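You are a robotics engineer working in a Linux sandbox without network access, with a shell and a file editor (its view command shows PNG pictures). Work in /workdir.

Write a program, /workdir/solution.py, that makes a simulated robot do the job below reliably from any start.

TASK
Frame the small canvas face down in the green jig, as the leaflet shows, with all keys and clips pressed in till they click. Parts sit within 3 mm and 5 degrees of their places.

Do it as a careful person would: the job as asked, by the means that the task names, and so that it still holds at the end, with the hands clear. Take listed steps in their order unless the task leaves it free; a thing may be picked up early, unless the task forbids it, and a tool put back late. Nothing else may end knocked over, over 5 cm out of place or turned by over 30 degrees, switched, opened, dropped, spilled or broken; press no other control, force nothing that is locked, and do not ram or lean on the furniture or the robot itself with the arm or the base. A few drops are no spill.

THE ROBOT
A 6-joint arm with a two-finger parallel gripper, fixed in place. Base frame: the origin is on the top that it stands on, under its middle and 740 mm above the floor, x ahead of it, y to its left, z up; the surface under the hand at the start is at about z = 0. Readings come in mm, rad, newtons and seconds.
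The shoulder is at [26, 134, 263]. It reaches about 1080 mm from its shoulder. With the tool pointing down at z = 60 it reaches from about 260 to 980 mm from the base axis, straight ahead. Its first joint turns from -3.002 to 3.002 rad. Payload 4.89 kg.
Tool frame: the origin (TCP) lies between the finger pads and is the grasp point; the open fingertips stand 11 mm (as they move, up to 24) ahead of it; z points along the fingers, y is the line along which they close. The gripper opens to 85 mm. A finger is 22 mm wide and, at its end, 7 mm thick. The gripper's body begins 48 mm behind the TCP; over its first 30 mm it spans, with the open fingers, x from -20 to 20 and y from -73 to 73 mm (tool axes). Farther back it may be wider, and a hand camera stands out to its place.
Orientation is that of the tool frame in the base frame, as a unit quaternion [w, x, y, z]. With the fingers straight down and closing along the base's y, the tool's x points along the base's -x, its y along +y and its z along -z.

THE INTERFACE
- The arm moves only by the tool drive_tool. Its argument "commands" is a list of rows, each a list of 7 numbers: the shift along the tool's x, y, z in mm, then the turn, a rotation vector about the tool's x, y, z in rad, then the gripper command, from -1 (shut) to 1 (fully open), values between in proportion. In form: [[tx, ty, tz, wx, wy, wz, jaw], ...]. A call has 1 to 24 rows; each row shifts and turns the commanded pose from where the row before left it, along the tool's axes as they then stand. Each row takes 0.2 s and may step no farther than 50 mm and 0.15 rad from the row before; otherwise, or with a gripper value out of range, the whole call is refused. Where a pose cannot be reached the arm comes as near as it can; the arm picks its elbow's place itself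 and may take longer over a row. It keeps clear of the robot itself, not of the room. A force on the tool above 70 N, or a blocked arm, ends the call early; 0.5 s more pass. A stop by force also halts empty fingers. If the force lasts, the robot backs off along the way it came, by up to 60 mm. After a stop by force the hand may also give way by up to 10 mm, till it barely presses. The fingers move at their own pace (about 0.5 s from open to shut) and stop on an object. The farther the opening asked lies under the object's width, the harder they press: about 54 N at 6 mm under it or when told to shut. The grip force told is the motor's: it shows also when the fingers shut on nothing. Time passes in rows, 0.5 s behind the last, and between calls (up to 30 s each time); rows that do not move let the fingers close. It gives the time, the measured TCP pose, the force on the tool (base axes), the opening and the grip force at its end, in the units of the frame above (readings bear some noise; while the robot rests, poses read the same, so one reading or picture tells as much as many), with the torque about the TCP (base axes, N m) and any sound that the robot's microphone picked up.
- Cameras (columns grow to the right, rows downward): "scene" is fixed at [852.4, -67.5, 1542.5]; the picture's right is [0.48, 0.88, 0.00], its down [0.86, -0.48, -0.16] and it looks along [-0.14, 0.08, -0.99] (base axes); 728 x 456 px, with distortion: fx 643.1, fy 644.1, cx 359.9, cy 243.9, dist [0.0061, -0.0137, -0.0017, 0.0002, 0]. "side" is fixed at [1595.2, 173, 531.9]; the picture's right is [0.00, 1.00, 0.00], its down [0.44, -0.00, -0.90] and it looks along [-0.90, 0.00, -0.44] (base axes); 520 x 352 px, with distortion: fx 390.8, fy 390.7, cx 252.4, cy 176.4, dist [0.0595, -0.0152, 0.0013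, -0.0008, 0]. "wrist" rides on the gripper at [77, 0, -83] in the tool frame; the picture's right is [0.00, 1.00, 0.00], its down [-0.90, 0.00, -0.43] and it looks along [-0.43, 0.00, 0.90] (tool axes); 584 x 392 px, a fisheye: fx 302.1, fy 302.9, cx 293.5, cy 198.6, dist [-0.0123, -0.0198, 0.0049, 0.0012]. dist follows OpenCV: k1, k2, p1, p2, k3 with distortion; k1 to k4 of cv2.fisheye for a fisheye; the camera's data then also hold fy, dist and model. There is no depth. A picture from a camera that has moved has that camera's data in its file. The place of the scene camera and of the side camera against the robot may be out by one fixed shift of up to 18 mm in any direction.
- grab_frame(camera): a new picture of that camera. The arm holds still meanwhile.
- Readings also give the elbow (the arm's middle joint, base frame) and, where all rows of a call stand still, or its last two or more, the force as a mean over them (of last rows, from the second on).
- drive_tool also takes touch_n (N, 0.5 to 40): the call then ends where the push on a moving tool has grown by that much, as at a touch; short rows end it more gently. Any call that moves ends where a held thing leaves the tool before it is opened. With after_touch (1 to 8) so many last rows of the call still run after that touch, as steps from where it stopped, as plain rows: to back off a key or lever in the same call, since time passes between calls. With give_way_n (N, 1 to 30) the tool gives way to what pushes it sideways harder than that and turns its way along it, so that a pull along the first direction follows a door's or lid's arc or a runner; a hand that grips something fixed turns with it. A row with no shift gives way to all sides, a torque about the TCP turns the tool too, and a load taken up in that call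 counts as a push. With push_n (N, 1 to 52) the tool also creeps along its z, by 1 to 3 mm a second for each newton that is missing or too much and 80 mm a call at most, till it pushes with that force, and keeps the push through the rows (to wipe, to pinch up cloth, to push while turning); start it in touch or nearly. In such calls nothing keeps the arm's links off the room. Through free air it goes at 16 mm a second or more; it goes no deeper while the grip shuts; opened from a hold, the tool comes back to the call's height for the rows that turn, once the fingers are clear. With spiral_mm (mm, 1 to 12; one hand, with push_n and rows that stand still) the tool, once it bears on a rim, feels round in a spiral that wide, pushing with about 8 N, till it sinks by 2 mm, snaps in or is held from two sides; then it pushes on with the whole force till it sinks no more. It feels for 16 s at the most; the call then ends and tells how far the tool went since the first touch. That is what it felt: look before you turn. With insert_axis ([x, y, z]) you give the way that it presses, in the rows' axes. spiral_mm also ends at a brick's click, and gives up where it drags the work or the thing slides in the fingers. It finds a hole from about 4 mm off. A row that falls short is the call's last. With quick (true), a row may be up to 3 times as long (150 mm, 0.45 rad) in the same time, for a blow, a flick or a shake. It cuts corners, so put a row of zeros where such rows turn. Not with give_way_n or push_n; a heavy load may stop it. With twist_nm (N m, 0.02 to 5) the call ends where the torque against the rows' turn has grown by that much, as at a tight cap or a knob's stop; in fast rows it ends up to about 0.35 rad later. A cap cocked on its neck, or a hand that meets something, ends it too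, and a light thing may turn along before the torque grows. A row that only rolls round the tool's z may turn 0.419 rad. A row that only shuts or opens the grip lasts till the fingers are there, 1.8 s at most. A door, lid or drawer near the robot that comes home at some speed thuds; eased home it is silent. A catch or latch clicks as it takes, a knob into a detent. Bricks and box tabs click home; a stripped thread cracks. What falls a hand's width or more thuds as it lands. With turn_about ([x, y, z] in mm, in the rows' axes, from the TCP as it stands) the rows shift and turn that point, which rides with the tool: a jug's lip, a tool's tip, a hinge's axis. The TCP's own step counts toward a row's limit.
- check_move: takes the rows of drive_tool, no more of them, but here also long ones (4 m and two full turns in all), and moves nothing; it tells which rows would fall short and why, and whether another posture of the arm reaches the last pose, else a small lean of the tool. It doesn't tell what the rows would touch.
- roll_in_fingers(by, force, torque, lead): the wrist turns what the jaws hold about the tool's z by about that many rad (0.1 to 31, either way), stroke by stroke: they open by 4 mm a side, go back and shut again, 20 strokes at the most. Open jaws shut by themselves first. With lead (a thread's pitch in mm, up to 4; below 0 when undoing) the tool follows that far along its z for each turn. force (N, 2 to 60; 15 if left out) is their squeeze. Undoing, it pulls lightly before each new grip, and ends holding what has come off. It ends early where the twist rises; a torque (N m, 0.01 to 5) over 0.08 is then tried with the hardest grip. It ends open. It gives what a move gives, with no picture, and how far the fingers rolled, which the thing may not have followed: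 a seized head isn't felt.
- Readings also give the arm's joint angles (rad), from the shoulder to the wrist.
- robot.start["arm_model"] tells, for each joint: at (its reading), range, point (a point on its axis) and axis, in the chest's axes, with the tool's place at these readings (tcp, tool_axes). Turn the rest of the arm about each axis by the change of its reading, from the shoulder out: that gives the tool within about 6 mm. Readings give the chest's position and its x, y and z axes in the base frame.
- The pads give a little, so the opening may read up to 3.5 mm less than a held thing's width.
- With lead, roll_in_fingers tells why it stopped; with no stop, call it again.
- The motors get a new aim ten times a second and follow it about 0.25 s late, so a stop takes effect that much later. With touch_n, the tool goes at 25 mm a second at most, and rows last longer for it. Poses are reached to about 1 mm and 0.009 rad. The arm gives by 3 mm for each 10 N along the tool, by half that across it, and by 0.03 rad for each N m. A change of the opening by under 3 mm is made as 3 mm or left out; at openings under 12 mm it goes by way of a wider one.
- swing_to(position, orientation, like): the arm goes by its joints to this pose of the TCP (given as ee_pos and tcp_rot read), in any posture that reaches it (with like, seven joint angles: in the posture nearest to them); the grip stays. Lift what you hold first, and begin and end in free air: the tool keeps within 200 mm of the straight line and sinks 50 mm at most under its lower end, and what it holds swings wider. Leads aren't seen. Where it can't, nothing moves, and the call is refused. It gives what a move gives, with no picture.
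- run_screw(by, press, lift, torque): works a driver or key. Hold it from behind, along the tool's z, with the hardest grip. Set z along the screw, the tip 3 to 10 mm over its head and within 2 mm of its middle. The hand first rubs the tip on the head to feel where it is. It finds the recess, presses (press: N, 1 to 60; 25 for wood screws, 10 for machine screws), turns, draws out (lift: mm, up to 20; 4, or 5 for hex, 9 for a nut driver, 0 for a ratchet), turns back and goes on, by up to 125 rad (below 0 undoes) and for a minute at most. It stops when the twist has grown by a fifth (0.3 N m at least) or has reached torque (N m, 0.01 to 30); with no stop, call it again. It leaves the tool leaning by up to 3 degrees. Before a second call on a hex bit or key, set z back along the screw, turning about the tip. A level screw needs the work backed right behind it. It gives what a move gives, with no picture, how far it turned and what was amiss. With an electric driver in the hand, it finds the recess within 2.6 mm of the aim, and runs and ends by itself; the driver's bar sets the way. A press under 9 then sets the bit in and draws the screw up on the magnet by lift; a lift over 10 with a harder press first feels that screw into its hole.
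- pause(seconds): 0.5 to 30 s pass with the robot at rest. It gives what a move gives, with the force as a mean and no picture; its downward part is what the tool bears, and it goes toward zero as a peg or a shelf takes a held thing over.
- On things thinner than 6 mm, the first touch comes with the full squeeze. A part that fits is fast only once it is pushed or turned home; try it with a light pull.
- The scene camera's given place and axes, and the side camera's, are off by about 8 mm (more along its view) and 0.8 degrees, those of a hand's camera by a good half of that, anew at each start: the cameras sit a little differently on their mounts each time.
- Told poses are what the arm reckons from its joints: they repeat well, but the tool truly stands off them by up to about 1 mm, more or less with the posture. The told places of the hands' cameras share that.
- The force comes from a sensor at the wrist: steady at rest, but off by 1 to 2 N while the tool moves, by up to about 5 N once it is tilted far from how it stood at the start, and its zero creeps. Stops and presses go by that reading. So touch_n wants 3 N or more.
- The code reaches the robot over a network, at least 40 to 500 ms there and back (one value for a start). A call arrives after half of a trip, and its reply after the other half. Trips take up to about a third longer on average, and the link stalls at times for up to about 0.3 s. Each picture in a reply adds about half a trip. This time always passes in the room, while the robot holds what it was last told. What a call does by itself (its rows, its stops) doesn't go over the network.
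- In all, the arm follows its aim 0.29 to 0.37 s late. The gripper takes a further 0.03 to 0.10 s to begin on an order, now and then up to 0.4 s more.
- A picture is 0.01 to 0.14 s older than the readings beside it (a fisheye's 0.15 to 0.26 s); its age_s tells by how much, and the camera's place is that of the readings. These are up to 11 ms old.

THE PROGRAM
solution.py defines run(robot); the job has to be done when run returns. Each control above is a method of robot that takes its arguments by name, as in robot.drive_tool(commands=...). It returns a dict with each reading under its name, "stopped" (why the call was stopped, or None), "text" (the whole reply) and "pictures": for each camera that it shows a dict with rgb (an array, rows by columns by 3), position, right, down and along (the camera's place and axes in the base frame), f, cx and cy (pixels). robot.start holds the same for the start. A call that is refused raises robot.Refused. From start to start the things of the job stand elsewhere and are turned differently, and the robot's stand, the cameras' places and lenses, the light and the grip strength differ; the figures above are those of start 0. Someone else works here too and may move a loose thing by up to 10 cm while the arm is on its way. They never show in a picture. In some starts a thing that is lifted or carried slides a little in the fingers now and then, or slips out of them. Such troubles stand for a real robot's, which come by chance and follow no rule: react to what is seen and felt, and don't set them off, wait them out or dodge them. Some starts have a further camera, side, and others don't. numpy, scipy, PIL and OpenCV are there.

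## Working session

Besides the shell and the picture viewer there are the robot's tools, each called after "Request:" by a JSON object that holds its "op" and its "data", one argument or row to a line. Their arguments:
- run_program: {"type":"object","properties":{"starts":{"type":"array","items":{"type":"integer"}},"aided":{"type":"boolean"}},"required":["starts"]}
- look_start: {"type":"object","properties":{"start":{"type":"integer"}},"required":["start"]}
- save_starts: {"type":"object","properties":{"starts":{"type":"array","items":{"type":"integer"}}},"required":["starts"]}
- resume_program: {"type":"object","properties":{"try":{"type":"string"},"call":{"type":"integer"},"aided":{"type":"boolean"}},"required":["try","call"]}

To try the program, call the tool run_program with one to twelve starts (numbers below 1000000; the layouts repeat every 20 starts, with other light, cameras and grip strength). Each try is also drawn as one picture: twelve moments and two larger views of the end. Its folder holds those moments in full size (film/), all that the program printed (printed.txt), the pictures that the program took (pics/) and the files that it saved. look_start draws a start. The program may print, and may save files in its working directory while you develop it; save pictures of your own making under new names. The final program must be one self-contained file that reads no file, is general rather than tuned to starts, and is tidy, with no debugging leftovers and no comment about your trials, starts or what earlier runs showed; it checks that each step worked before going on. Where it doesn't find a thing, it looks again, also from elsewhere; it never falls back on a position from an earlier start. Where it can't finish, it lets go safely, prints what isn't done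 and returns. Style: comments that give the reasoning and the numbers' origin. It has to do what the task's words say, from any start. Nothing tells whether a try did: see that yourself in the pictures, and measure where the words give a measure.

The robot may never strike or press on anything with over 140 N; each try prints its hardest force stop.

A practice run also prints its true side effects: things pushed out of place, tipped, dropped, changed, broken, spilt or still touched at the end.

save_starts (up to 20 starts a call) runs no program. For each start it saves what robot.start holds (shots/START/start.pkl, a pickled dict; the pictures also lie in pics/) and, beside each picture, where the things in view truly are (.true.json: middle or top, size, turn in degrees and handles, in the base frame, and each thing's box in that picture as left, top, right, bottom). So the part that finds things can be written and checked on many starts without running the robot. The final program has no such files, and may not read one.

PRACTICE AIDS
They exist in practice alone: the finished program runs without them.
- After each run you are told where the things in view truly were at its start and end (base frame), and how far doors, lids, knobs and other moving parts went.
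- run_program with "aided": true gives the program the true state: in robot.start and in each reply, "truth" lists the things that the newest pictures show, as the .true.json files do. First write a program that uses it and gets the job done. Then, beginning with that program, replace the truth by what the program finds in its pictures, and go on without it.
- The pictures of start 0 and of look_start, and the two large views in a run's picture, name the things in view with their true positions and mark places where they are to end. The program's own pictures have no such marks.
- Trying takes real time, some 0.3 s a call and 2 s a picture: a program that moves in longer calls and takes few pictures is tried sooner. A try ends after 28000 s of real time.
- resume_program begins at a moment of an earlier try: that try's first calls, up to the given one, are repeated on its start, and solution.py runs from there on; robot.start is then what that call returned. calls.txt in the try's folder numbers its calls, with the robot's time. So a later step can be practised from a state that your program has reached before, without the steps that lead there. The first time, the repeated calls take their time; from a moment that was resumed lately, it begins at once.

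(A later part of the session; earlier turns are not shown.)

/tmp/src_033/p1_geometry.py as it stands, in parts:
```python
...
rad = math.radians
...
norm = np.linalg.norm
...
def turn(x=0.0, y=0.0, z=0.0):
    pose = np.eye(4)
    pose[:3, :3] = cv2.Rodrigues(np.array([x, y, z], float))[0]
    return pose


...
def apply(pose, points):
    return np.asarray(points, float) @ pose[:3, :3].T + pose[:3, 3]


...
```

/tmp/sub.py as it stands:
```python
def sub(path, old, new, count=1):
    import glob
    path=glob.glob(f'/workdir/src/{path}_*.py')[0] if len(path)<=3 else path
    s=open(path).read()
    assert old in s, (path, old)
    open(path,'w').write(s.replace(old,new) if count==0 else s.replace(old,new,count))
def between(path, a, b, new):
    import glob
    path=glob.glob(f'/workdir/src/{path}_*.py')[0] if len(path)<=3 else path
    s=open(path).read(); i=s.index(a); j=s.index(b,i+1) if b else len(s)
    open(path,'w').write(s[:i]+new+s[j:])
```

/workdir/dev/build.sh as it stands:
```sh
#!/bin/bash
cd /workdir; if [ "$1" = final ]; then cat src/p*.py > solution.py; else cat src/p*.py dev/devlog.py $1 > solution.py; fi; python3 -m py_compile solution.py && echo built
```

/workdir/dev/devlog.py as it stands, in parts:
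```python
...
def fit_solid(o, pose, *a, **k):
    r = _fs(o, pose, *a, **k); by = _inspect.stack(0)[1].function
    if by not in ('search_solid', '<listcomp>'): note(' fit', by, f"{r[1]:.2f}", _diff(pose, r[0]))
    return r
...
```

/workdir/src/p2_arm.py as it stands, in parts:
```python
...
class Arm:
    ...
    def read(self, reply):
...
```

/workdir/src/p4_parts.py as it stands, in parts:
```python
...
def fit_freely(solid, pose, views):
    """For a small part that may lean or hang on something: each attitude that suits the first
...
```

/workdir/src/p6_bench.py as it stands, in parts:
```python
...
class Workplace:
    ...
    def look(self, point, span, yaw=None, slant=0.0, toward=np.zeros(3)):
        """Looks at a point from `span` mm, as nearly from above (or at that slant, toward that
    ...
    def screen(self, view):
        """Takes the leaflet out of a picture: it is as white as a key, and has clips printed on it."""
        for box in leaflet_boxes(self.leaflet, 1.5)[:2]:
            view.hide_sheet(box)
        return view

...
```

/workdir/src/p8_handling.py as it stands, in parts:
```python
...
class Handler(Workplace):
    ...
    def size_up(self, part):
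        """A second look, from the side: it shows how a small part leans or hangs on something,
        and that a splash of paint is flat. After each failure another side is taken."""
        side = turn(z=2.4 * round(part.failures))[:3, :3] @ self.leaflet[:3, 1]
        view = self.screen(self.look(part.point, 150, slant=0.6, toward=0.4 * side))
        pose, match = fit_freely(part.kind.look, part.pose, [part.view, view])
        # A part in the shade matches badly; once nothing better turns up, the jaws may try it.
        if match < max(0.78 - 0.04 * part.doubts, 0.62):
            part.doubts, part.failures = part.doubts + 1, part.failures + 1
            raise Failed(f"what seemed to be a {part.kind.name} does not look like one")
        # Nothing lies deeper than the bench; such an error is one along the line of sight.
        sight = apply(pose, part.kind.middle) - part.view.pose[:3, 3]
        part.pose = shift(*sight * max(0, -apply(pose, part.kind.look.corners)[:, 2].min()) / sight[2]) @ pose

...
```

```bash
cd /workdir; cat > /tmp/e18.py <<'EOF'
exec(open('/tmp/sub.py').read())
between('p8','''        side = turn(z=2.4 * round(part.failures))''','''        # A part in the shade matches badly''','''        for count in round(part.failures) + np.arange(3):
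            side = apply(turn(z=2.4 * count), self.leaflet[:3, 1])
            views = [part.view, self.screen(self.look(part.point, 150, slant=0.6, toward=0.4 * side))]
            one, other = (view.pose[:3, 3] - part.point for view in views)
            if one @ other < math.cos(rad(20)) * norm(one) * norm(other):  # else they tell no depth
                break
        resting = fit_solid(part.kind.look, part.pose, views, (2, 2, 0, 0, 0, 0.1))
        leaning = fit_freely(part.kind.look, part.pose, views)
        pose, match = resting if resting[1] > leaning[1] - 0.045 else leaning
''')
sub('p8','''        if match < max(0.78 - 0.04 * part.doubts, 0.62):''','''        if max(match, leaning[1]) < max(0.78 - 0.04 * part.doubts, 0.62):''')
EOF
python3 /tmp/e18.py; for a in "22 470 530" "30 205 260" "32 185 235" "33 85 135"; do set -- $a; echo "== $1"; grep -v "> check\|fit fit_freely\|fit find_leaflet" runs/033_start$1/trace.txt | awk -v a=$2 -v b=$3 '$1>=a && $1<=b' | sed -E 's/ +/ /g; s/The push.*asked[^[]*/TOUCH /; s/ M \[.*\] w/ w/' | cut -d" " -f2,4- | cut -c1-150; done
```

```text
== 22
477 p52 = [401.3 -26.1 0. ]/93.6 F [1.08 0.12 0.21] w 22.0
481 p53 fit bring 1.00 [ 0. -0. 0.2 -0.1 -0. 0. ]
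481 p53 held: truth - est [-0.9 1.1 0.1] yaw 45.0 45.0 tilt 0
481 p53 sink [ 0.2 0.4 18. ]/-0.0 22.0 
487 p53 > stopped in row 6: the force on the tool changed by as much as was asked; th [557.6 79. 66.9] [-0.2 0.1 -2.3]
488 p53 > stopped in row 3: it sank and bears again, or is held from two sides; the c [557.8 78.6 58.5] [ 0.7 -0.1 -1.6]
488 p53 = False [ 0.2 1.6 26.9]/0.0 F [ 0.44 -0.33 2.19] w 22.0
493 p54 fit bring 1.00 [-0.3 -0. 0.3 2.9 0.7 -0. ]
493 p54 held: truth - est [-0.6 1.5 0.1] yaw 45.0 45.1 tilt 3
493 p54 sink [ 0.2 0.4 18. ]/-0.0 22.0 
499 p54 > stopped in row 6: the force on the tool changed by as much as was asked; th [557.7 80. 66.9] [-0.1 -0.4 -1.5]
500 p54 > stopped in row 3: it sank and bears again, or is held from two sides; the c [557.4 80. 58.2] [-0.6 0. 0.2]
500 p54 = False [ 0.1 1.9 26.9]/0.0 F [ 0.3 -0.52 1.46] w 22.0
501 p54 PRINT trying again: a canvas did not go into its place
501 p54 recover a canv
502 p54 set_down [300. -0. 0.]/90.0
506 p55 fit bring 1.00 [ 0.4 0. 0.6 1.9 -1. -0. ]
506 p55 held: truth - est [-1.6 -1.8 -0.6] yaw 135.0 135.0 tilt 2
508 p55 > stopped in row 7: the force on the tool changed by as much as was asked; th [768.4 281.4 30.9] [ 1.3 -0.4 -1.3]
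510 p55 fill <seat canvas [0. 0.]>
515 p56 fit check_frame 0.86 [ 0.2 0.2 0. 0. 0. -0. ]
519 p57 take <canvas [298. 1. 9.] m1.00 f0.5> <g o36 w1.22>
524 p58 fit take 1.00 [-0.1 -0.1 0. 0. 0. -0. ]
524 p58 close_on <canvas [298. 0. 9.] m1.00 f0.5> <g o36 w1.22>
== 30
208 p31 = [-388.7 -5.7 0. ]/88.0 F [-0.31 0.17 1.23] w 34.0
208 p31 lay_moulding [-138. 0. 12.]/-90.0
213 p32 fit bring 0.70 [ 1.8 -0. 0.6 -0. 0.4 -0. ]
213 p32 held: truth - est [ 0.5 0.5 -0.6] yaw -45.0 -44.7 tilt 0
219 p32 > stopped in row 6: the force on the tool changed by as much as was asked; th [458.1 49.9 58.5] [-0.2 -0.4 -2. ]
221 p32 > stopped in row 7: the force on the tool changed by as much as was asked; th [460.3 51.1 51.8] [-1.8 1. 0.8]
221 p32 = False [-138.1 -0.6 18. ]/-90.1 F [-1.8 1. 0.8] w 34.0
222 p32 lay_moulding [-138. 0. 12.]/-90.0
226 p33 fit bring 0.70 [ 0.4 0.1 0. -0. -1.5 0. ]
226 p33 held: truth - est [-0.4 0.2 -0.9] yaw -45.0 -44.9 tilt 2
234 p33 > stopped in row 7: the force on the tool changed by as much as was asked; th [460.4 51.5 51.8] [-0.4 0.4 -1.5]
234 p33 = False [-137.5 0. 17.8]/-90.0 F [-0.4 0.4 -1.5] w 34.0
235 p33 PRINT trying again: a short moulding did not go into its place
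235 p33 recover a shor
236 p33 set_down [-240. -60. 0.]/89.9
241 p34 fit bring 0.86 [-0.9 -0.1 -0.2 0. -1. -0.2]
241 p34 held: truth - est [-0.4 0.1 -1.3] yaw 135.0 135.1 tilt 1
247 p34 > stopped in row 7: the force on the tool changed by as much as was asked; th [439. -71.9 35. ] [-0.4 -0.5 -0.5]
249 p34 fill <seat short moulding [-138. -0.]>
254 p35 take <short moulding [-244. -61. 12.] m0.87 f0.5> <g o46 w1.22>
259 p36 fit take 0.71 [-0.1 -0.5 0. 0. 0. -0. ]
259 p36 close_on <short moulding [-243. -61. 12.] m0.87 f0.5> <g o46 w1.22>
== 32
190 p29 fit check_frame 0.81 [-0. -0.3 0. 0. 0. 0.2]
190 p29 fit check_frame 0.94 [-0.4 -0.2 0. 0. 0. -0.1]
190 p29 fit check_frame 0.78 [-0.3 0.7 0. 0. 0. 0.3]
190 p29 fill <seat short moulding [-138. -0.]>
194 p30 take <short moulding [-468. -72. 12.] m0.90 f0> <g o46 w1.22>
199 p31 fit take 0.71 [ 0.1 -0.1 0. 0. 0. -0.1]
199 p31 close_on <short moulding [-468. -72. 12.] m0.90 f0> <g o46 w1.22>
206 p31 = [-472.6 -71.8 0. ]/-90.5 F [ 0.06 -0.17 0.8 ] w 33.9
206 p31 lay_moulding [-138. 0. 12.]/-90.0
210 p32 fit bring 0.74 [-0.2 0.2 0.4 -0.1 -0.6 -0. ]
210 p32 held: truth - est [ 0.4 -0.3 -0.6] yaw 0.0 0.1 tilt 0
214 p32 > stopped in row 7: the force on the tool changed by as much as was asked; th [346.4 262.4 49.6] [-0.1 -0.8 -0.3]
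214 p32 = False [-137.9 0.1 16.9]/-90.1 F [-0.1 -0.8 -0.3] w 33.9
215 p32 lay_moulding [-138. 0. 12.]/-90.0
219 p33 fit bring 0.74 [ 0.7 0.3 0.7 -0.1 -2.8 -0.1]
219 p33 held: truth - est [ 0.1 -0.4 -0.7] yaw 0.0 0.0 tilt 1
228 p33 = True [-137.8 0.1 12.9]/-90.1 F [-2.1 -0.7 2.4] w 33.9
235 p34 fit check_frame 0.74 [-0.3 -0.6 0. 0. 0. 0.1]
235 p34 fit check_frame 0.97 [ 0.5 -0.2 0. 0. 0. -0.1]
235 p34 fit check_frame 0.76 [ 0.4 -0. 0. 0. 0. 0.4]
235 p34 fit check_frame 0.78 [ 0.4 0.5 0. 0. 0. -0.2]
235 p34 fit check_frame 0.86 [ 0.3 0.4 0. 0. 0. -0. ]
235 p34 fill <seat key [138. 108.]>
== 33
87 p19 = [-226.4 -37.7 0. ]/85.7 F [-0.79 -0.14 1.52] w 34.0
87 p19 lay_moulding [ -0. 108. 12.]/180.0
91 p20 fit bring 0.70 [-0.9 -0.2 0.7 0.1 3. 0.1]
91 p20 held: truth - est [-0.1 0.2 -0.4] yaw -134.0 -135.0 tilt 4
99 p20 = False [ -1.7 105.5 17.5]/179.8 F [-3.1 -2.9 11. ] w 34.0
100 p20 lay_moulding [ -0. 108. 12.]/180.0
104 p21 fit bring 0.70 [-0.2 0.2 -0.2 -0.1 -0.3 0. ]
104 p21 held: truth - est [-0.7 -0.1 -0.2] yaw -134.0 -134.5 tilt 1
112 p21 = False [ -1.5 105.6 17.2]/179.7 F [-2. -2.5 8.2] w 34.0
113 p21 PRINT trying again: a long moulding did not go into its place
113 p21 recover a long
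114 p21 set_down [-240. 0. 0.]/89.8
118 p22 fit bring 0.80 [ 0.4 0.5 0.6 -0.2 -1. 0.2]
118 p22 held: truth - est [ 0.3 0.9 -0.3] yaw 136.0 135.3 tilt 3
124 p22 > stopped in row 7: the force on the tool changed by as much as was asked; th [429.3 -61.2 36.5] [-0.8 -0.5 -0.7]
126 p22 fill <seat long moulding [ 0. 108.]>
131 p23 take <long moulding [-311. -27. 12.] m0.99 f0> <g o46 w1.22>
```

```bash
cd /workdir; dev/build.sh; rm -rf /tmp/src_037; cp -r src /tmp/src_037
```

```text
built
```

Request:
{"op": "run_program", "data": {
  "starts": [34,35,36,37,38,39,40,41,43,47,48,52],
  "aided": true
}}

```text
start 34: the program ran to its end; ended at 1242 s after 868 calls; force stops 0; side effects: none; picture: runs/037_start34/film.png
truly, at the start (base frame, mm): long frame moulding middle [337.0, 269.0, 12.0], turned 176.0 degrees; short frame moulding middle [335.0, 104.0, 12.0], turned 180.0 degrees; long frame moulding middle [335.0, 167.0, 12.0], turned -1.0 degrees; short frame moulding middle [405.0, 23.0, 12.0], turned -11.0 degrees; small canvas middle [386.0, 933.0, 9.0], turned -1.0 degrees; dovetail key middle [177.0, 670.0, 8.0], turned -50.0 degrees; canvas clip middle [267.0, 789.0, 7.0], turned 78.0 degrees; dovetail key middle [35.0, 739.0, 8.0], turned -170.0 degrees; canvas clip middle [97.0, 861.0, 7.0], turned 154.0 degrees; dovetail key middle [128.0, 707.0, 8.0], turned 149.0 degrees; canvas clip middle [211.0, 740.0, 7.0], turned -101.0 degrees; dovetail key middle [429.0, 765.0, 8.0], turned 89.0 degrees; canvas clip middle [139.0, 555.0, 7.0], turned 61.0 degrees; leaflet middle [-4.0, 480.0, 133.0], turned 91.0 degrees; proof sheet middle [-450.0, 500.0, 160.0], its own corners [[-345.0, 649.0, 160.0], [-555.0, 649.0, 160.0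], [-555.0, 352.0, 160.0], [-345.0, 352.0, 160.0]], 100% lying open
truly, at the end (base frame, mm): long frame moulding middle [240.0, 500.0, 24.0], turned -90.0 degrees; short frame moulding middle [346.0, 366.0, 24.0], turned 0.0 degrees; long frame moulding middle [450.0, 500.0, 24.0], turned 90.0 degrees; short frame moulding middle [345.0, 635.0, 24.0], turned 180.0 degrees; small canvas middle [346.0, 501.0, 27.0], turned -90.0 degrees; dovetail key middle [453.0, 638.0, 28.0], turned 90.0 degrees; canvas clip middle [346.0, 374.0, 37.0], turned 1.0 degrees; dovetail key middle [237.0, 362.0, 28.0], turned -90.0 degrees; canvas clip middle [345.0, 626.0, 37.0], turned -179.0 degrees; dovetail key middle [237.0, 638.0, 28.0], turned 180.0 degrees; canvas clip middle [249.0, 500.0, 37.0], turned -89.0 degrees; dovetail key middle [454.0, 362.0, 28.0], turned 0.0 degrees; canvas clip middle [441.0, 500.0, 37.0], turned 91.0 degrees; leaflet middle [-4.0, 480.0, 133.0], turned 91.0 degrees; clip holder middle [170.0, 860.0, 8.0], turned 90.0 degrees
[c868 p83] the canvas is framed
[c868 p83] robot 1242 s, real 1413 s, cpu 98 s

start 35: the program ran to its end; ended at 2026 s after 1176 calls; force stops 0; side effects: none; picture: runs/037_start35/film.png
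truly, at the start (base frame, mm): long frame moulding middle [397.0, -14.0, 12.0], turned 129.0 degrees; short frame moulding middle [335.0, -175.0, 12.0], turned 127.0 degrees; long frame moulding middle [404.0, -133.0, 12.0], turned -46.0 degrees; short frame moulding middle [259.0, -264.0, 12.0], turned -28.0 degrees; small canvas middle [913.0, 327.0, 9.0], turned 39.0 degrees; dovetail key middle [809.0, 464.0, 8.0], turned 96.0 degrees; canvas clip middle [569.0, 348.0, 7.0], turned -99.0 degrees; dovetail key middle [879.0, 576.0, 8.0], turned 123.0 degrees; canvas clip middle [789.0, 221.0, 7.0], turned -120.0 degrees; dovetail key middle [850.0, 144.0, 8.0], turned -17.0 degrees; canvas clip middle [581.0, 575.0, 7.0], turned -160.0 degrees; dovetail key middle [585.0, 451.0, 8.0], turned -129.0 degrees; canvas clip middle [502.0, 301.0, 7.0], turned 24.0 degrees; leaflet middle [298.0, 316.0, 133.0], turned 45.0 degrees
truly, at the end (base frame, mm): long frame moulding middle [672.0, 36.0, 24.0], turned 45.0 degrees; short frame moulding middle [693.0, 205.0, 24.0], turned 135.0 degrees; long frame moulding middle [524.0, 184.0, 24.0], turned -135.0 degrees; short frame moulding middle [503.0, 14.0, 24.0], turned -45.0 degrees; small canvas middle [598.0, 110.0, 27.0], turned -135.0 degrees; dovetail key middle [772.0, 131.0, 28.0], turned 45.0 degrees; canvas clip middle [687.0, 199.0, 37.0], turned 135.0 degrees; dovetail key middle [424.0, 88.0, 28.0], turned 45.0 degrees; canvas clip middle [530.0, 178.0, 37.0], turned -134.0 degrees; dovetail key middle [577.0, -65.0, 28.0], turned -43.0 degrees; canvas clip middle [509.0, 20.0, 37.0], turned -44.0 degrees; dovetail key middle [619.0, 284.0, 28.0], turned 135.0 degrees; canvas clip middle [666.0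, 42.0, 37.0], turned 44.0 degrees; leaflet middle [296.0, 319.0, 133.0], turned 45.0 degrees; clip holder middle [728.0, 488.0, 8.0], turned 45.0 degrees
[c152 p26] trying again: a long moulding did not go into its place
[c312 p42] trying again: stopped in row 6: the held thing left the tool; the commanded pose is now the measured one
[c341 p45] trying again: stopped in row 16: the held thing left the tool; the commanded pose is now the measured one
[c390 p50] trying again: a short moulding did not go into its place
[c422 p53] trying again: stopped in row 6: the held thing left the tool; the commanded pose is now the measured one
[c883 p92] trying again: stopped in row 19: the held thing left the tool; the commanded pose is now the measured one
[c1176 p115] the canvas is framed
[c1176 p115] robot 2026 s, real 2034 s, cpu 154 s

start 36: the program ran to its end; ended at 1412 s after 1019 calls; force stops 0; side effects: none; picture: runs/037_start36/film.png
truly, at the start (base frame, mm): long frame moulding middle [372.0, 155.0, 12.0], turned -4.0 degrees; short frame moulding middle [353.0, 10.0, 12.0], turned -176.0 degrees; long frame moulding middle [334.0, 80.0, 12.0], turned 0.0 degrees; short frame moulding middle [369.0, -111.0, 12.0], turned 4.0 degrees; small canvas middle [426.0, 773.0, 9.0], turned 96.0 degrees; dovetail key middle [129.0, 453.0, 8.0], turned -39.0 degrees; canvas clip middle [128.0, 622.0, 7.0], turned 47.0 degrees; dovetail key middle [281.0, 619.0, 8.0], turned -26.0 degrees; canvas clip middle [376.0, 586.0, 9.0], turned 70.0 degrees; dovetail key middle [128.0, 935.0, 8.0], turned 0.0 degrees; canvas clip middle [36.0, 673.0, 7.0], turned -63.0 degrees; dovetail key middle [107.0, 891.0, 8.0], turned 6.0 degrees; canvas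 clip middle [258.0, 737.0, 7.0], turned 13.0 degrees
truly, at the end (base frame, mm): long frame moulding middle [450.0, 400.0, 24.0], turned 90.0 degrees; short frame moulding middle [345.0, 535.0, 24.0], turned 180.0 degrees; long frame moulding middle [241.0, 400.0, 24.0], turned -90.0 degrees; short frame moulding middle [346.0, 266.0, 24.0], turned 0.0 degrees; small canvas middle [344.0, 400.0, 27.0], turned 90.0 degrees; dovetail key middle [454.0, 262.0, 28.0], turned 0.0 degrees; canvas clip middle [441.0, 400.0, 37.0], turned 91.0 degrees; dovetail key middle [237.0, 538.0, 28.0], turned 0.0 degrees; canvas clip middle [345.0, 526.0, 37.0], turned -178.0 degrees; dovetail key middle [237.0, 262.0, 28.0], turned 90.0 degrees; canvas clip middle [345.0, 274.0, 37.0], turned 2.0 degrees; dovetail key middle [453.0, 538.0, 28.0], turned 90.0 degrees; canvas clip middle [249.0, 401.0, 37.0], turned -89.0 degrees; leaflet middle [-15.0, 406.0, 133.0], turned 89.0 degrees; clip holder middle [172.0, 761.0, 8.0], turned 91.0 degrees
[c197 p29] trying again: a short moulding did not go into its place
[c915 p89] trying again: a clip was not where it had been
[c923 p91] trying again: a clip was not where it had been
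[c1019 p100] the canvas is framed
[c1019 p100] robot 1412 s, real 1593 s, cpu 159 s

start 37: the program ran to its end; ended at 1680 s after 965 calls; force stops 0; side effects: none; picture: runs/037_start37/film.png
truly, at the start (base frame, mm): long frame moulding middle [399.0, -10.0, 12.0], turned 128.0 degrees; short frame moulding middle [321.0, -163.0, 12.0], turned 141.0 degrees; long frame moulding middle [292.0, -23.0, 12.0], turned -44.0 degrees; short frame moulding middle [241.0, -222.0, 12.0], turned -54.0 degrees; small canvas middle [927.0, 317.0, 9.0], turned 46.0 degrees; dovetail key middle [859.0, 562.0, 8.0], turned 133.0 degrees; canvas clip middle [847.0, 468.0, 7.0], turned -16.0 degrees; dovetail key middle [518.0, 317.0, 8.0], turned -118.0 degrees; canvas clip middle [726.0, 337.0, 7.0], turned -110.0 degrees; dovetail key middle [905.0, 594.0, 8.0], turned 166.0 degrees; canvas clip middle [606.0, 497.0, 7.0], turned -175.0 degrees; dovetail key middle [595.0, 394.0, 8.0], turned -48.0 degrees; canvas clip middle [718.0, 617.0, 7.0], turned 172.0 degrees; leaflet middle [324.0, 322.0, 133.0], turned 43.0 degrees
truly, at the end (base frame, mm): long frame moulding middle [671.0, 36.0, 24.0], turned 45.0 degrees; short frame moulding middle [693.0, 206.0, 24.0], turned 135.0 degrees; long frame moulding middle [523.0, 184.0, 24.0], turned -135.0 degrees; short frame moulding middle [502.0, 15.0, 24.0], turned -45.0 degrees; small canvas middle [597.0, 110.0, 27.0], turned 45.0 degrees; dovetail key middle [771.0, 131.0, 28.0], turned -134.0 degrees; canvas clip middle [508.0, 21.0, 37.0], turned -44.0 degrees; dovetail key middle [576.0, -64.0, 28.0], turned 135.0 degrees; canvas clip middle [530.0, 178.0, 37.0], turned -134.0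 degrees; dovetail key middle [423.0, 89.0, 28.0], turned -134.0 degrees; canvas clip middle [665.0, 42.0, 37.0], turned 45.0 degrees; dovetail key middle [619.0, 284.0, 28.0], turned -45.0 degrees; canvas clip middle [687.0, 200.0, 37.0], turned 135.0 degrees; leaflet middle [322.0, 325.0, 133.0], turned 43.0 degrees; clip holder middle [728.0, 488.0, 8.0], turned 45.0 degrees
[c965 p97] the canvas is framed
[c965 p97] robot 1679 s, real 1718 s, cpu 121 s

start 38: the program ran to its end; ended at 1569 s after 1005 calls; force stops 0; side effects: none; picture: runs/037_start38/film.png
truly, at the start (base frame, mm): long frame moulding middle [369.0, -65.0, 12.0], turned 127.0 degrees; short frame moulding middle [263.0, -192.0, 12.0], turned 133.0 degrees; long frame moulding middle [344.0, -169.0, 12.0], turned -44.0 degrees; short frame moulding middle [238.0, -271.0, 12.0], turned -50.0 degrees; small canvas middle [840.0, 291.0, 9.0], turned -124.0 degrees; dovetail key middle [518.0, 257.0, 8.0], turned 93.0 degrees; canvas clip middle [904.0, 519.0, 7.0], turned -160.0 degrees; dovetail key middle [525.0, 456.0, 8.0], turned -113.0 degrees; canvas clip middle [507.0, 311.0, 7.0], turned -35.0 degrees; dovetail key middle [646.0, 319.0, 8.0], turned 116.0 degrees; canvas clip middle [947.0, 466.0, 7.0], turned -106.0 degrees; dovetail key middle [486.0, 397.0, 8.0], turned 169.0 degrees; canvas clip middle [706.0, 609.0, 7.0], turned 21.0 degrees; clip holder middle [693.0, 453.0, 8.0], turned 45.0 degrees; leaflet middle [309.0, 259.0, 133.0], turned 47.0 degrees
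truly, at the end (base frame, mm): long frame moulding middle [488.0, 148.0, 24.0], turned -135.0 degrees; short frame moulding middle [467.0, -22.0, 24.0], turned -45.0 degrees; long frame moulding middle [636.0, 0.0, 24.0], turned 45.0 degrees; short frame moulding middle [657.0, 168.0, 24.0], turned 135.0 degrees; small canvas middle [561.0, 73.0, 27.0], turned -135.0 degrees; dovetail key middle [388.0, 52.0, 28.0], turned 46.0 degrees; canvas clip middle [651.0, 163.0, 37.0], turned 134.0 degrees; dovetail key middle [541.0, -100.0, 28.0], turned -44.0 degrees; canvas clip middle [494.0, 142.0, 37.0], turned -134.0 degrees; dovetail key middle [583.0, 247.0, 28.0], turned -45.0 degrees; canvas clip middle [473.0, -16.0, 37.0], turned -45.0 degrees; dovetail key middle [736.0, 95.0, 28.0], turned -135.0 degrees; canvas clip middle [630.0, 6.0, 37.0], turned 45.0 degrees; leaflet middle [309.0, 260.0, 133.0], turned 46.0 degrees; clip holder middle [693.0, 453.0, 8.0], turned 45.0 degrees
[c108 p19] trying again: the fingers met something beside a key
[c1005 p98] the canvas is framed
[c1005 p98] robot 1569 s, real 1676 s, cpu 149 s

start 39: the program ran to its end; ended at 1372 s after 857 calls; force stops 1, the hardest at 70 N; side effects: none; picture: runs/037_start39/film.png
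truly, at the start (base frame, mm): long frame moulding middle [439.0, -44.0, 12.0], turned 138.0 degrees; short frame moulding middle [263.0, -116.0, 12.0], turned 135.0 degrees; long frame moulding middle [339.0, -94.0, 12.0], turned -47.0 degrees; short frame moulding middle [237.0, -251.0, 12.0], turned -31.0 degrees; small canvas middle [934.0, 397.0, 9.0], turned 59.0 degrees; dovetail key middle [517.0, 382.0, 8.0], turned -85.0 degrees; canvas clip middle [513.0, 565.0, 7.0], turned 9.0 degrees; dovetail key middle [677.0, 317.0, 8.0], turned -49.0 degrees; canvas clip middle [713.0, 379.0, 7.0], turned -111.0 degrees; dovetail key middle [588.0, 640.0, 8.0], turned 0.0 degrees; canvas clip middle [652.0, 639.0, 7.0], turned -43.0 degrees; dovetail key middle [832.0, 256.0, 8.0], turned -43.0 degrees; canvas clip middle [795.0, 225.0, 7.0], turned 11.0 degrees
truly, at the end (base frame, mm): long frame moulding middle [636.0, 72.0, 24.0], turned 45.0 degrees; short frame moulding middle [467.0, 50.0, 24.0], turned -45.0 degrees; long frame moulding middle [488.0, 219.0, 24.0], turned -135.0 degrees; short frame moulding middle [657.0, 241.0, 24.0], turned 135.0 degrees; small canvas middle [562.0, 145.0, 27.0], turned 45.0 degrees; dovetail key middle [541.0, -28.0, 28.0], turned 135.0 degrees; canvas clip middle [651.0, 235.0, 37.0], turned 135.0 degrees; dovetail key middle [388.0, 124.0, 28.0], turned 45.0 degrees; canvas clip middle [494.0, 213.0, 37.0], turned -134.0 degrees; dovetail key middle [583.0, 320.0, 28.0], turned -45.0 degrees; canvas clip middle [630.0, 78.0, 37.0], turned 43.0 degrees; dovetail key middle [736.0, 167.0, 28.0], turned 45.0 degrees; canvas clip middle [473.0, 56.0, 37.0], turned -45.0 degrees; leaflet middle [301.0, 406.0, 133.0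], turned 45.0 degrees; clip holder middle [693.0, 523.0, 8.0], turned 45.0 degrees
[c118 p21] trying again: a long moulding did not go into its place
[c180 p28] trying again: a long moulding was not where it had been
[c189 p30] trying again: a long moulding was not where it had been
[c857 p84] the canvas is framed
[c857 p84] robot 1371 s, real 1430 s, cpu 94 s

start 40: the program ran to its end; ended at 2766 s after 1867 calls; force stops 0; side effects: none; picture: runs/037_start40/film.png
truly, at the start (base frame, mm): long frame moulding middle [391.0, -26.0, 12.0], turned 136.0 degrees; short frame moulding middle [298.0, -134.0, 12.0], turned 134.0 degrees; long frame moulding middle [387.0, -135.0, 12.0], turned -46.0 degrees; short frame moulding middle [267.0, -258.0, 12.0], turned -25.0 degrees; small canvas middle [940.0, 392.0, 9.0], turned -121.0 degrees; dovetail key middle [782.0, 244.0, 8.0], turned -44.0 degrees; canvas clip middle [482.0, 278.0, 7.0], turned -42.0 degrees; dovetail key middle [807.0, 645.0, 8.0], turned 75.0 degrees; canvas clip middle [686.0, 357.0, 7.0], turned -128.0 degrees; dovetail key middle [816.0, 212.0, 8.0], turned 86.0 degrees; canvas clip middle [594.0, 388.0, 7.0], turned 110.0 degrees; dovetail key middle [610.0, 496.0, 8.0], turned 46.0 degrees; canvas clip middle [561.0, 464.0, 7.0], turned -150.0 degrees; leaflet middle [310.0, 310.0, 133.0], turned 48.0 degrees; clip holder middle [728.0, 488.0, 8.0], turned 45.0 degrees
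truly, at the end (base frame, mm): long frame moulding middle [524.0, 184.0, 24.0], turned -135.0 degrees; short frame moulding middle [693.0, 205.0, 24.0], turned 135.0 degrees; long frame moulding middle [672.0, 36.0, 24.0], turned 45.0 degrees; short frame moulding middle [502.0, 15.0, 24.0], turned -45.0 degrees; small canvas middle [598.0, 110.0, 27.0], turned 45.0 degrees; dovetail key middle [619.0, 284.0, 28.0], turned -45.0 degrees; canvas clip middle [688.0, 198.0, 37.0], turned 137.0 degrees; dovetail key middle [424.0, 89.0, 28.0], turned 45.0 degrees; canvas clip middle [530.0, 178.0, 37.0], turned -135.0 degrees; dovetail key middle [772.0, 131.0, 28.0], turned 45.0 degrees; canvas clip middle [508.0, 21.0, 37.0], turned -44.0 degrees; dovetail key middle [576.0, -64.0, 28.0], turned -45.0 degrees; canvas clip middle [666.0, 42.0, 37.0], turned 44.0 degrees; leaflet middle [311.0, 311.0, 133.0], turned 47.0 degrees
[c241 p33] trying again: a short moulding did not go into its place
[c246 p33] trying again: stopped in row 1: the held thing left the tool; the commanded pose is now the measured one
[c299 p38] trying again: a short moulding did not go into its place
[c334 p41] trying again: stopped in row 5: the held thing left the tool; the commanded pose is now the measured one
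[c432 p51] trying again: a short moulding did not go into its place
[c489 p56] trying again: a short moulding did not go into its place
[c545 p61] trying again: a short moulding did not go into its place
[c596 p66] trying again: a short moulding did not go into its place
[c653 p71] trying again: a short moulding did not go into its place
[c707 p76] trying again: a short moulding did not go into its place
[c737 p79] trying again: stopped in row 5: the held thing left the tool; the commanded pose is now the measured one
[c786 p84] trying again: a short moulding did not go into its place
[c843 p89] trying again: a short moulding did not go into its place
[c900 p94] trying again: a short moulding did not go into its place
[c954 p99] trying again: a short moulding did not go into its place
[c1007 p104] trying again: a short moulding did not go into its place
[c1064 p109] trying again: a short moulding did not go into its place
[c1113 p114] trying again: a short moulding did not go into its place
[c1466 p144] trying again: the canvas does not lie in the frame
[c1478 p147] trying again: a canvas was not where it had been
[c1768 p171] trying again: stopped in row 6: the held thing left the tool; the commanded pose is now the measured one
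[c1867 p180] the canvas is framed
[c1867 p180] robot 2765 s, real 2921 s, cpu 207 s

start 41: the program ran to its end; ended at 1452 s after 951 calls; force stops 0; side effects: none; picture: runs/037_start41/film.png
truly, at the start (base frame, mm): long frame moulding middle [392.0, -24.0, 12.0], turned 141.0 degrees; short frame moulding middle [331.0, -181.0, 12.0], turned 136.0 degrees; long frame moulding middle [345.0, -98.0, 12.0], turned -42.0 degrees; short frame moulding middle [276.0, -253.0, 12.0], turned -35.0 degrees; small canvas middle [886.0, 344.0, 9.0], turned 44.0 degrees; dovetail key middle [693.0, 319.0, 8.0], turned 103.0 degrees; canvas clip middle [662.0, 358.0, 7.0], turned 154.0 degrees; dovetail key middle [737.0, 271.0, 8.0], turned 137.0 degrees; canvas clip middle [955.0, 524.0, 7.0], turned -43.0 degrees; dovetail key middle [605.0, 370.0, 8.0], turned 84.0 degrees; canvas clip middle [636.0, 527.0, 7.0], turned -133.0 degrees; dovetail key middle [826.0, 623.0, 8.0], turned 102.0 degrees; canvas clip middle [501.0, 332.0, 7.0], turned -67.0 degrees; leaflet middle [337.0, 370.0, 133.0], turned 45.0 degrees
truly, at the end (base frame, mm): long frame moulding middle [523.0, 184.0, 24.0], turned -135.0 degrees; short frame moulding middle [693.0, 205.0, 24.0], turned 135.0 degrees; long frame moulding middle [671.0, 36.0, 24.0], turned 45.0 degrees; short frame moulding middle [502.0, 15.0, 24.0], turned -45.0 degrees; small canvas middle [597.0, 109.0, 27.0], turned 45.0 degrees; dovetail key middle [576.0, -64.0, 28.0], turned -45.0 degrees; canvas clip middle [509.0, 21.0, 37.0], turned -47.0 degrees; dovetail key middle [619.0, 283.0, 28.0], turned 135.0 degrees; canvas clip middle [687.0, 199.0, 37.0], turned 135.0 degrees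; dovetail key middle [772.0, 131.0, 28.0], turned 45.0 degrees; canvas clip middle [665.0, 42.0, 37.0], turned 45.0 degrees; dovetail key middle [423.0, 89.0, 28.0], turned 44.0 degrees; canvas clip middle [530.0, 178.0, 37.0], turned -133.0 degrees; leaflet middle [336.0, 371.0, 133.0], turned 45.0 degrees; clip holder middle [728.0, 488.0, 8.0], turned 45.0 degrees
[c237 p34] trying again: a short moulding did not go into its place
[c670 p69] trying again: the jaws did not close on a clip as they should
[c836 p83] trying again: a clip was not where it had been
[c951 p93] the canvas is framed
[c951 p93] robot 1451 s, real 1579 s, cpu 104 s

start 43: the program ran to its end; ended at 1577 s after 1115 calls; force stops 0; side effects: none; picture: runs/037_start43/film.png
truly, at the start (base frame, mm): long frame moulding middle [409.0, -15.0, 12.0], turned 137.0 degrees; short frame moulding middle [318.0, -176.0, 12.0], turned 132.0 degrees; long frame moulding middle [323.0, -67.0, 12.0], turned -49.0 degrees; short frame moulding middle [231.0, -244.0, 12.0], turned -58.0 degrees; small canvas middle [865.0, 347.0, 9.0], turned 44.0 degrees; dovetail key middle [492.0, 309.0, 8.0], turned 71.0 degrees; canvas clip middle [455.0, 497.0, 7.0], turned 23.0 degrees; dovetail key middle [551.0, 406.0, 8.0], turned -131.0 degrees; canvas clip middle [796.0, 489.0, 7.0], turned -42.0 degrees; dovetail key middle [684.0, 315.0, 8.0], turned 42.0 degrees; canvas clip middle [612.0, 654.0, 7.0], turned 99.0 degrees; dovetail key middle [837.0, 634.0, 8.0], turned -113.0 degrees; canvas clip middle [927.0, 541.0, 7.0], turned -34.0 degrees; leaflet middle [297.0, 334.0, 133.0], turned 48.0 degrees; proof sheet middle [0.0, 707.0, 160.0], its own corners [[179.0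, 738.0, 160.0], [31.0, 886.0, 160.0], [-179.0, 676.0, 160.0], [-31.0, 528.0, 160.0]], 100% lying open; clip holder middle [693.0, 523.0, 8.0], turned 45.0 degrees
truly, at the end (base frame, mm): long frame moulding middle [488.0, 219.0, 24.0], turned -135.0 degrees; short frame moulding middle [658.0, 240.0, 24.0], turned 135.0 degrees; long frame moulding middle [637.0, 71.0, 24.0], turned 45.0 degrees; short frame moulding middle [467.0, 51.0, 24.0], turned -45.0 degrees; small canvas middle [562.0, 145.0, 27.0], turned 45.0 degrees; dovetail key middle [737.0, 167.0, 28.0], turned 46.0 degrees; canvas clip middle [473.0, 57.0, 37.0], turned -44.0 degrees; dovetail key middle [584.0, 319.0, 28.0], turned 135.0 degrees; canvas clip middle [495.0, 213.0, 37.0], turned -134.0 degrees; dovetail key middle [541.0, -28.0, 28.0], turned -45.0 degrees; canvas clip middle [631.0, 78.0, 37.0], turned 43.0 degrees; dovetail key middle [388.0, 124.0, 28.0], turned -135.0 degrees; canvas clip middle [652.0, 234.0, 37.0], turned 134.0 degrees; leaflet middle [296.0, 336.0, 133.0], turned 48.0 degrees
[c108 p24] trying again: a long moulding was not where it had been
[c132 p26] trying again: stopped in row 5: the held thing left the tool; the commanded pose is now the measured one
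[c160 p29] trying again: stopped in row 7: the held thing left the tool; the commanded pose is now the measured one
[c654 p73] trying again: stopped in row 5: the held thing left the tool; the commanded pose is now the measured one
[c949 p98] trying again: a clip was not where it had been
[c958 p100] trying again: a clip was not where it had been
[c967 p102] trying again: a clip was not where it had been
[c1115 p118] the canvas is framed
[c1115 p118] robot 1576 s, real 1652 s, cpu 137 s

start 47: the program ran to its end; ended at 1403 s after 954 calls; force stops 0; side effects: none; picture: runs/037_start47/film.png
truly, at the start (base frame, mm): long frame moulding middle [356.0, 168.0, 12.0], turned -173.0 degrees; short frame moulding middle [339.0, -2.0, 12.0], turned 179.0 degrees; long frame moulding middle [378.0, 75.0, 12.0], turned -5.0 degrees; short frame moulding middle [379.0, -104.0, 12.0], turned -16.0 degrees; small canvas middle [400.0, 809.0, 9.0], turned 91.0 degrees; dovetail key middle [477.0, 635.0, 8.0], turned -69.0 degrees; canvas clip middle [149.0, 414.0, 7.0], turned -80.0 degrees; dovetail key middle [279.0, 799.0, 8.0], turned 97.0 degrees; canvas clip middle [53.0, 695.0, 7.0], turned -40.0 degrees; dovetail key middle [153.0, 566.0, 8.0], turned -16.0 degrees; canvas clip middle [173.0, 744.0, 17.0], turned 74.0 degrees; dovetail key middle [209.0, 833.0, 8.0], turned -75.0 degrees; canvas clip middle [292.0, 618.0, 7.0], turned -93.0 degrees
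truly, at the end (base frame, mm): long frame moulding middle [450.0, 401.0, 24.0], turned 90.0 degrees; short frame moulding middle [345.0, 266.0, 24.0], turned 0.0 degrees; long frame moulding middle [240.0, 400.0, 24.0], turned -90.0 degrees; short frame moulding middle [346.0, 535.0, 24.0], turned -180.0 degrees; small canvas middle [345.0, 400.0, 27.0], turned 90.0 degrees; dovetail key middle [453.0, 263.0, 28.0], turned 180.0 degrees; canvas clip middle [249.0, 400.0, 37.0], turned -91.0 degrees; dovetail key middle [453.0, 539.0, 28.0], turned 90.0 degrees; canvas clip middle [345.0, 275.0, 37.0], turned 1.0 degrees; dovetail key middle [238.0, 538.0, 28.0], turned 0.0 degrees; canvas clip middle [441.0, 401.0, 37.0], turned 90.0 degrees; dovetail key middle [237.0, 262.0, 28.0], turned -90.0 degrees; canvas clip middle [346.0, 526.0, 37.0], turned -179.0 degrees; leaflet middle [-12.0, 402.0, 133.0], turned 90.0 degrees
[c114 p21] trying again: a long moulding did not go into its place
[c594 p63] trying again: the jaws did not close on a clip as they should
[c683 p70] trying again: stopped in row 13: the held thing left the tool; the commanded pose is now the measured one
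[c954 p91] the canvas is framed
[c954 p91] robot 1403 s, real 1576 s, cpu 122 s

start 48: the program ran to its end; ended at 1765 s after 923 calls; force stops 0; side effects: none; picture: runs/037_start48/film.png
truly, at the start (base frame, mm): long frame moulding middle [458.0, -78.0, 12.0], turned 139.0 degrees; short frame moulding middle [324.0, -170.0, 12.0], turned 135.0 degrees; long frame moulding middle [373.0, -101.0, 12.0], turned -47.0 degrees; short frame moulding middle [258.0, -190.0, 12.0], turned 135.0 degrees; small canvas middle [949.0, 349.0, 9.0], turned -134.0 degrees; dovetail key middle [564.0, 381.0, 8.0], turned -139.0 degrees; canvas clip middle [840.0, 450.0, 7.0], turned -178.0 degrees; dovetail key middle [848.0, 92.0, 8.0], turned 33.0 degrees; canvas clip middle [568.0, 531.0, 7.0], turned 95.0 degrees; dovetail key middle [852.0, 221.0, 8.0], turned -155.0 degrees; canvas clip middle [699.0, 353.0, 7.0], turned -19.0 degrees; dovetail key middle [870.0, 568.0, 8.0], turned 118.0 degrees; canvas clip middle [636.0, 612.0, 7.0], turned -162.0 degrees; leaflet middle [315.0, 259.0, 133.0], turned 49.0 degrees; clip holder middle [728.0, 488.0, 8.0], turned 45.0 degrees
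truly, at the end (base frame, mm): long frame moulding middle [524.0, 183.0, 24.0], turned -135.0 degrees; short frame moulding middle [693.0, 205.0, 24.0], turned 135.0 degrees; long frame moulding middle [672.0, 36.0, 24.0], turned 45.0 degrees; short frame moulding middle [503.0, 14.0, 24.0], turned -45.0 degrees; small canvas middle [598.0, 110.0, 27.0], turned -135.0 degrees; dovetail key middle [620.0, 283.0, 28.0], turned 135.0 degrees; canvas clip middle [530.0, 177.0, 37.0], turned -135.0 degrees; dovetail key middle [772.0, 131.0, 28.0], turned 46.0 degrees; canvas clip middle [509.0, 21.0, 37.0], turned -43.0 degrees; dovetail key middle [577.0, -65.0, 28.0], turned 135.0 degrees; canvas clip middle [666.0, 42.0, 37.0], turned 45.0 degrees; dovetail key middle [424.0, 88.0, 28.0], turned 45.0 degrees; canvas clip middle [687.0, 199.0, 37.0], turned 136.0 degrees; leaflet middle [312.0, 260.0, 133.0], turned 48.0 degrees; clip holder middle [728.0, 488.0, 8.0], turned 45.0 degrees
[c293 p38] trying again: a short moulding did not go into its place
[c923 p91] the canvas is framed
[c923 p91] robot 1764 s, real 1808 s, cpu 123 s

start 52: the program ran to its end; ended at 1413 s after 974 calls; force stops 0; side effects: none; picture: runs/037_start52/film.png
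truly, at the start (base frame, mm): long frame moulding middle [350.0, 160.0, 12.0], turned 179.0 degrees; short frame moulding middle [391.0, 12.0, 12.0], turned -179.0 degrees; long frame moulding middle [321.0, 94.0, 12.0], turned 2.0 degrees; short frame moulding middle [418.0, -68.0, 12.0], turned -1.0 degrees; small canvas middle [426.0, 749.0, 9.0], turned 90.0 degrees; dovetail key middle [275.0, 779.0, 8.0], turned -113.0 degrees; canvas clip middle [127.0, 443.0, 7.0], turned 154.0 degrees; dovetail key middle [267.0, 670.0, 8.0], turned -61.0 degrees; canvas clip middle [58.0, 892.0, 7.0], turned 76.0 degrees; dovetail key middle [93.0, 716.0, 8.0], turned 96.0 degrees; canvas clip middle [267.0, 586.0, 9.0], turned 70.0 degrees; dovetail key middle [121.0, 561.0, 8.0], turned -150.0 degrees; canvas clip middle [27.0, 685.0, 7.0], turned 128.0 degrees; leaflet middle [-14.0, 410.0, 133.0], turned 91.0 degrees; clip holder middle [170.0, 760.0, 8.0], turned 90.0 degrees
truly, at the end (base frame, mm): long frame moulding middle [240.0, 400.0, 24.0], turned -90.0 degrees; short frame moulding middle [346.0, 534.0, 24.0], turned 180.0 degrees; long frame moulding middle [450.0, 400.0, 24.0], turned 90.0 degrees; short frame moulding middle [345.0, 265.0, 24.0], turned 0.0 degrees; small canvas middle [345.0, 400.0, 27.0], turned 90.0 degrees; dovetail key middle [237.0, 262.0, 28.0], turned -90.0 degrees; canvas clip middle [249.0, 400.0, 37.0], turned -90.0 degrees; dovetail key middle [453.0, 538.0, 28.0], turned -90.0 degrees; canvas clip middle [441.0, 400.0, 37.0], turned 89.0 degrees; dovetail key middle [453.0, 262.0, 28.0], turned 1.0 degrees; canvas clip middle [345.0, 274.0, 37.0], turned -1.0 degrees; dovetail key middle [238.0, 538.0, 28.0], turned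 179.0 degrees; canvas clip middle [346.0, 526.0, 37.0], turned -179.0 degrees; leaflet middle [-17.0, 410.0, 133.0], turned 91.0 degrees
[c223 p33] trying again: a short moulding did not go into its place
[c226 p33] trying again: stopped in row 9: the held thing left the tool; the commanded pose is now the measured one
[c474 p57] trying again: a clip was not where it had been
[c483 p59] trying again: a clip was not where it had been
[c835 p88] trying again: a clip was not where it had been
[c974 p103] the canvas is framed
[c974 p103] robot 1413 s, real 1627 s, cpu 144 s
```

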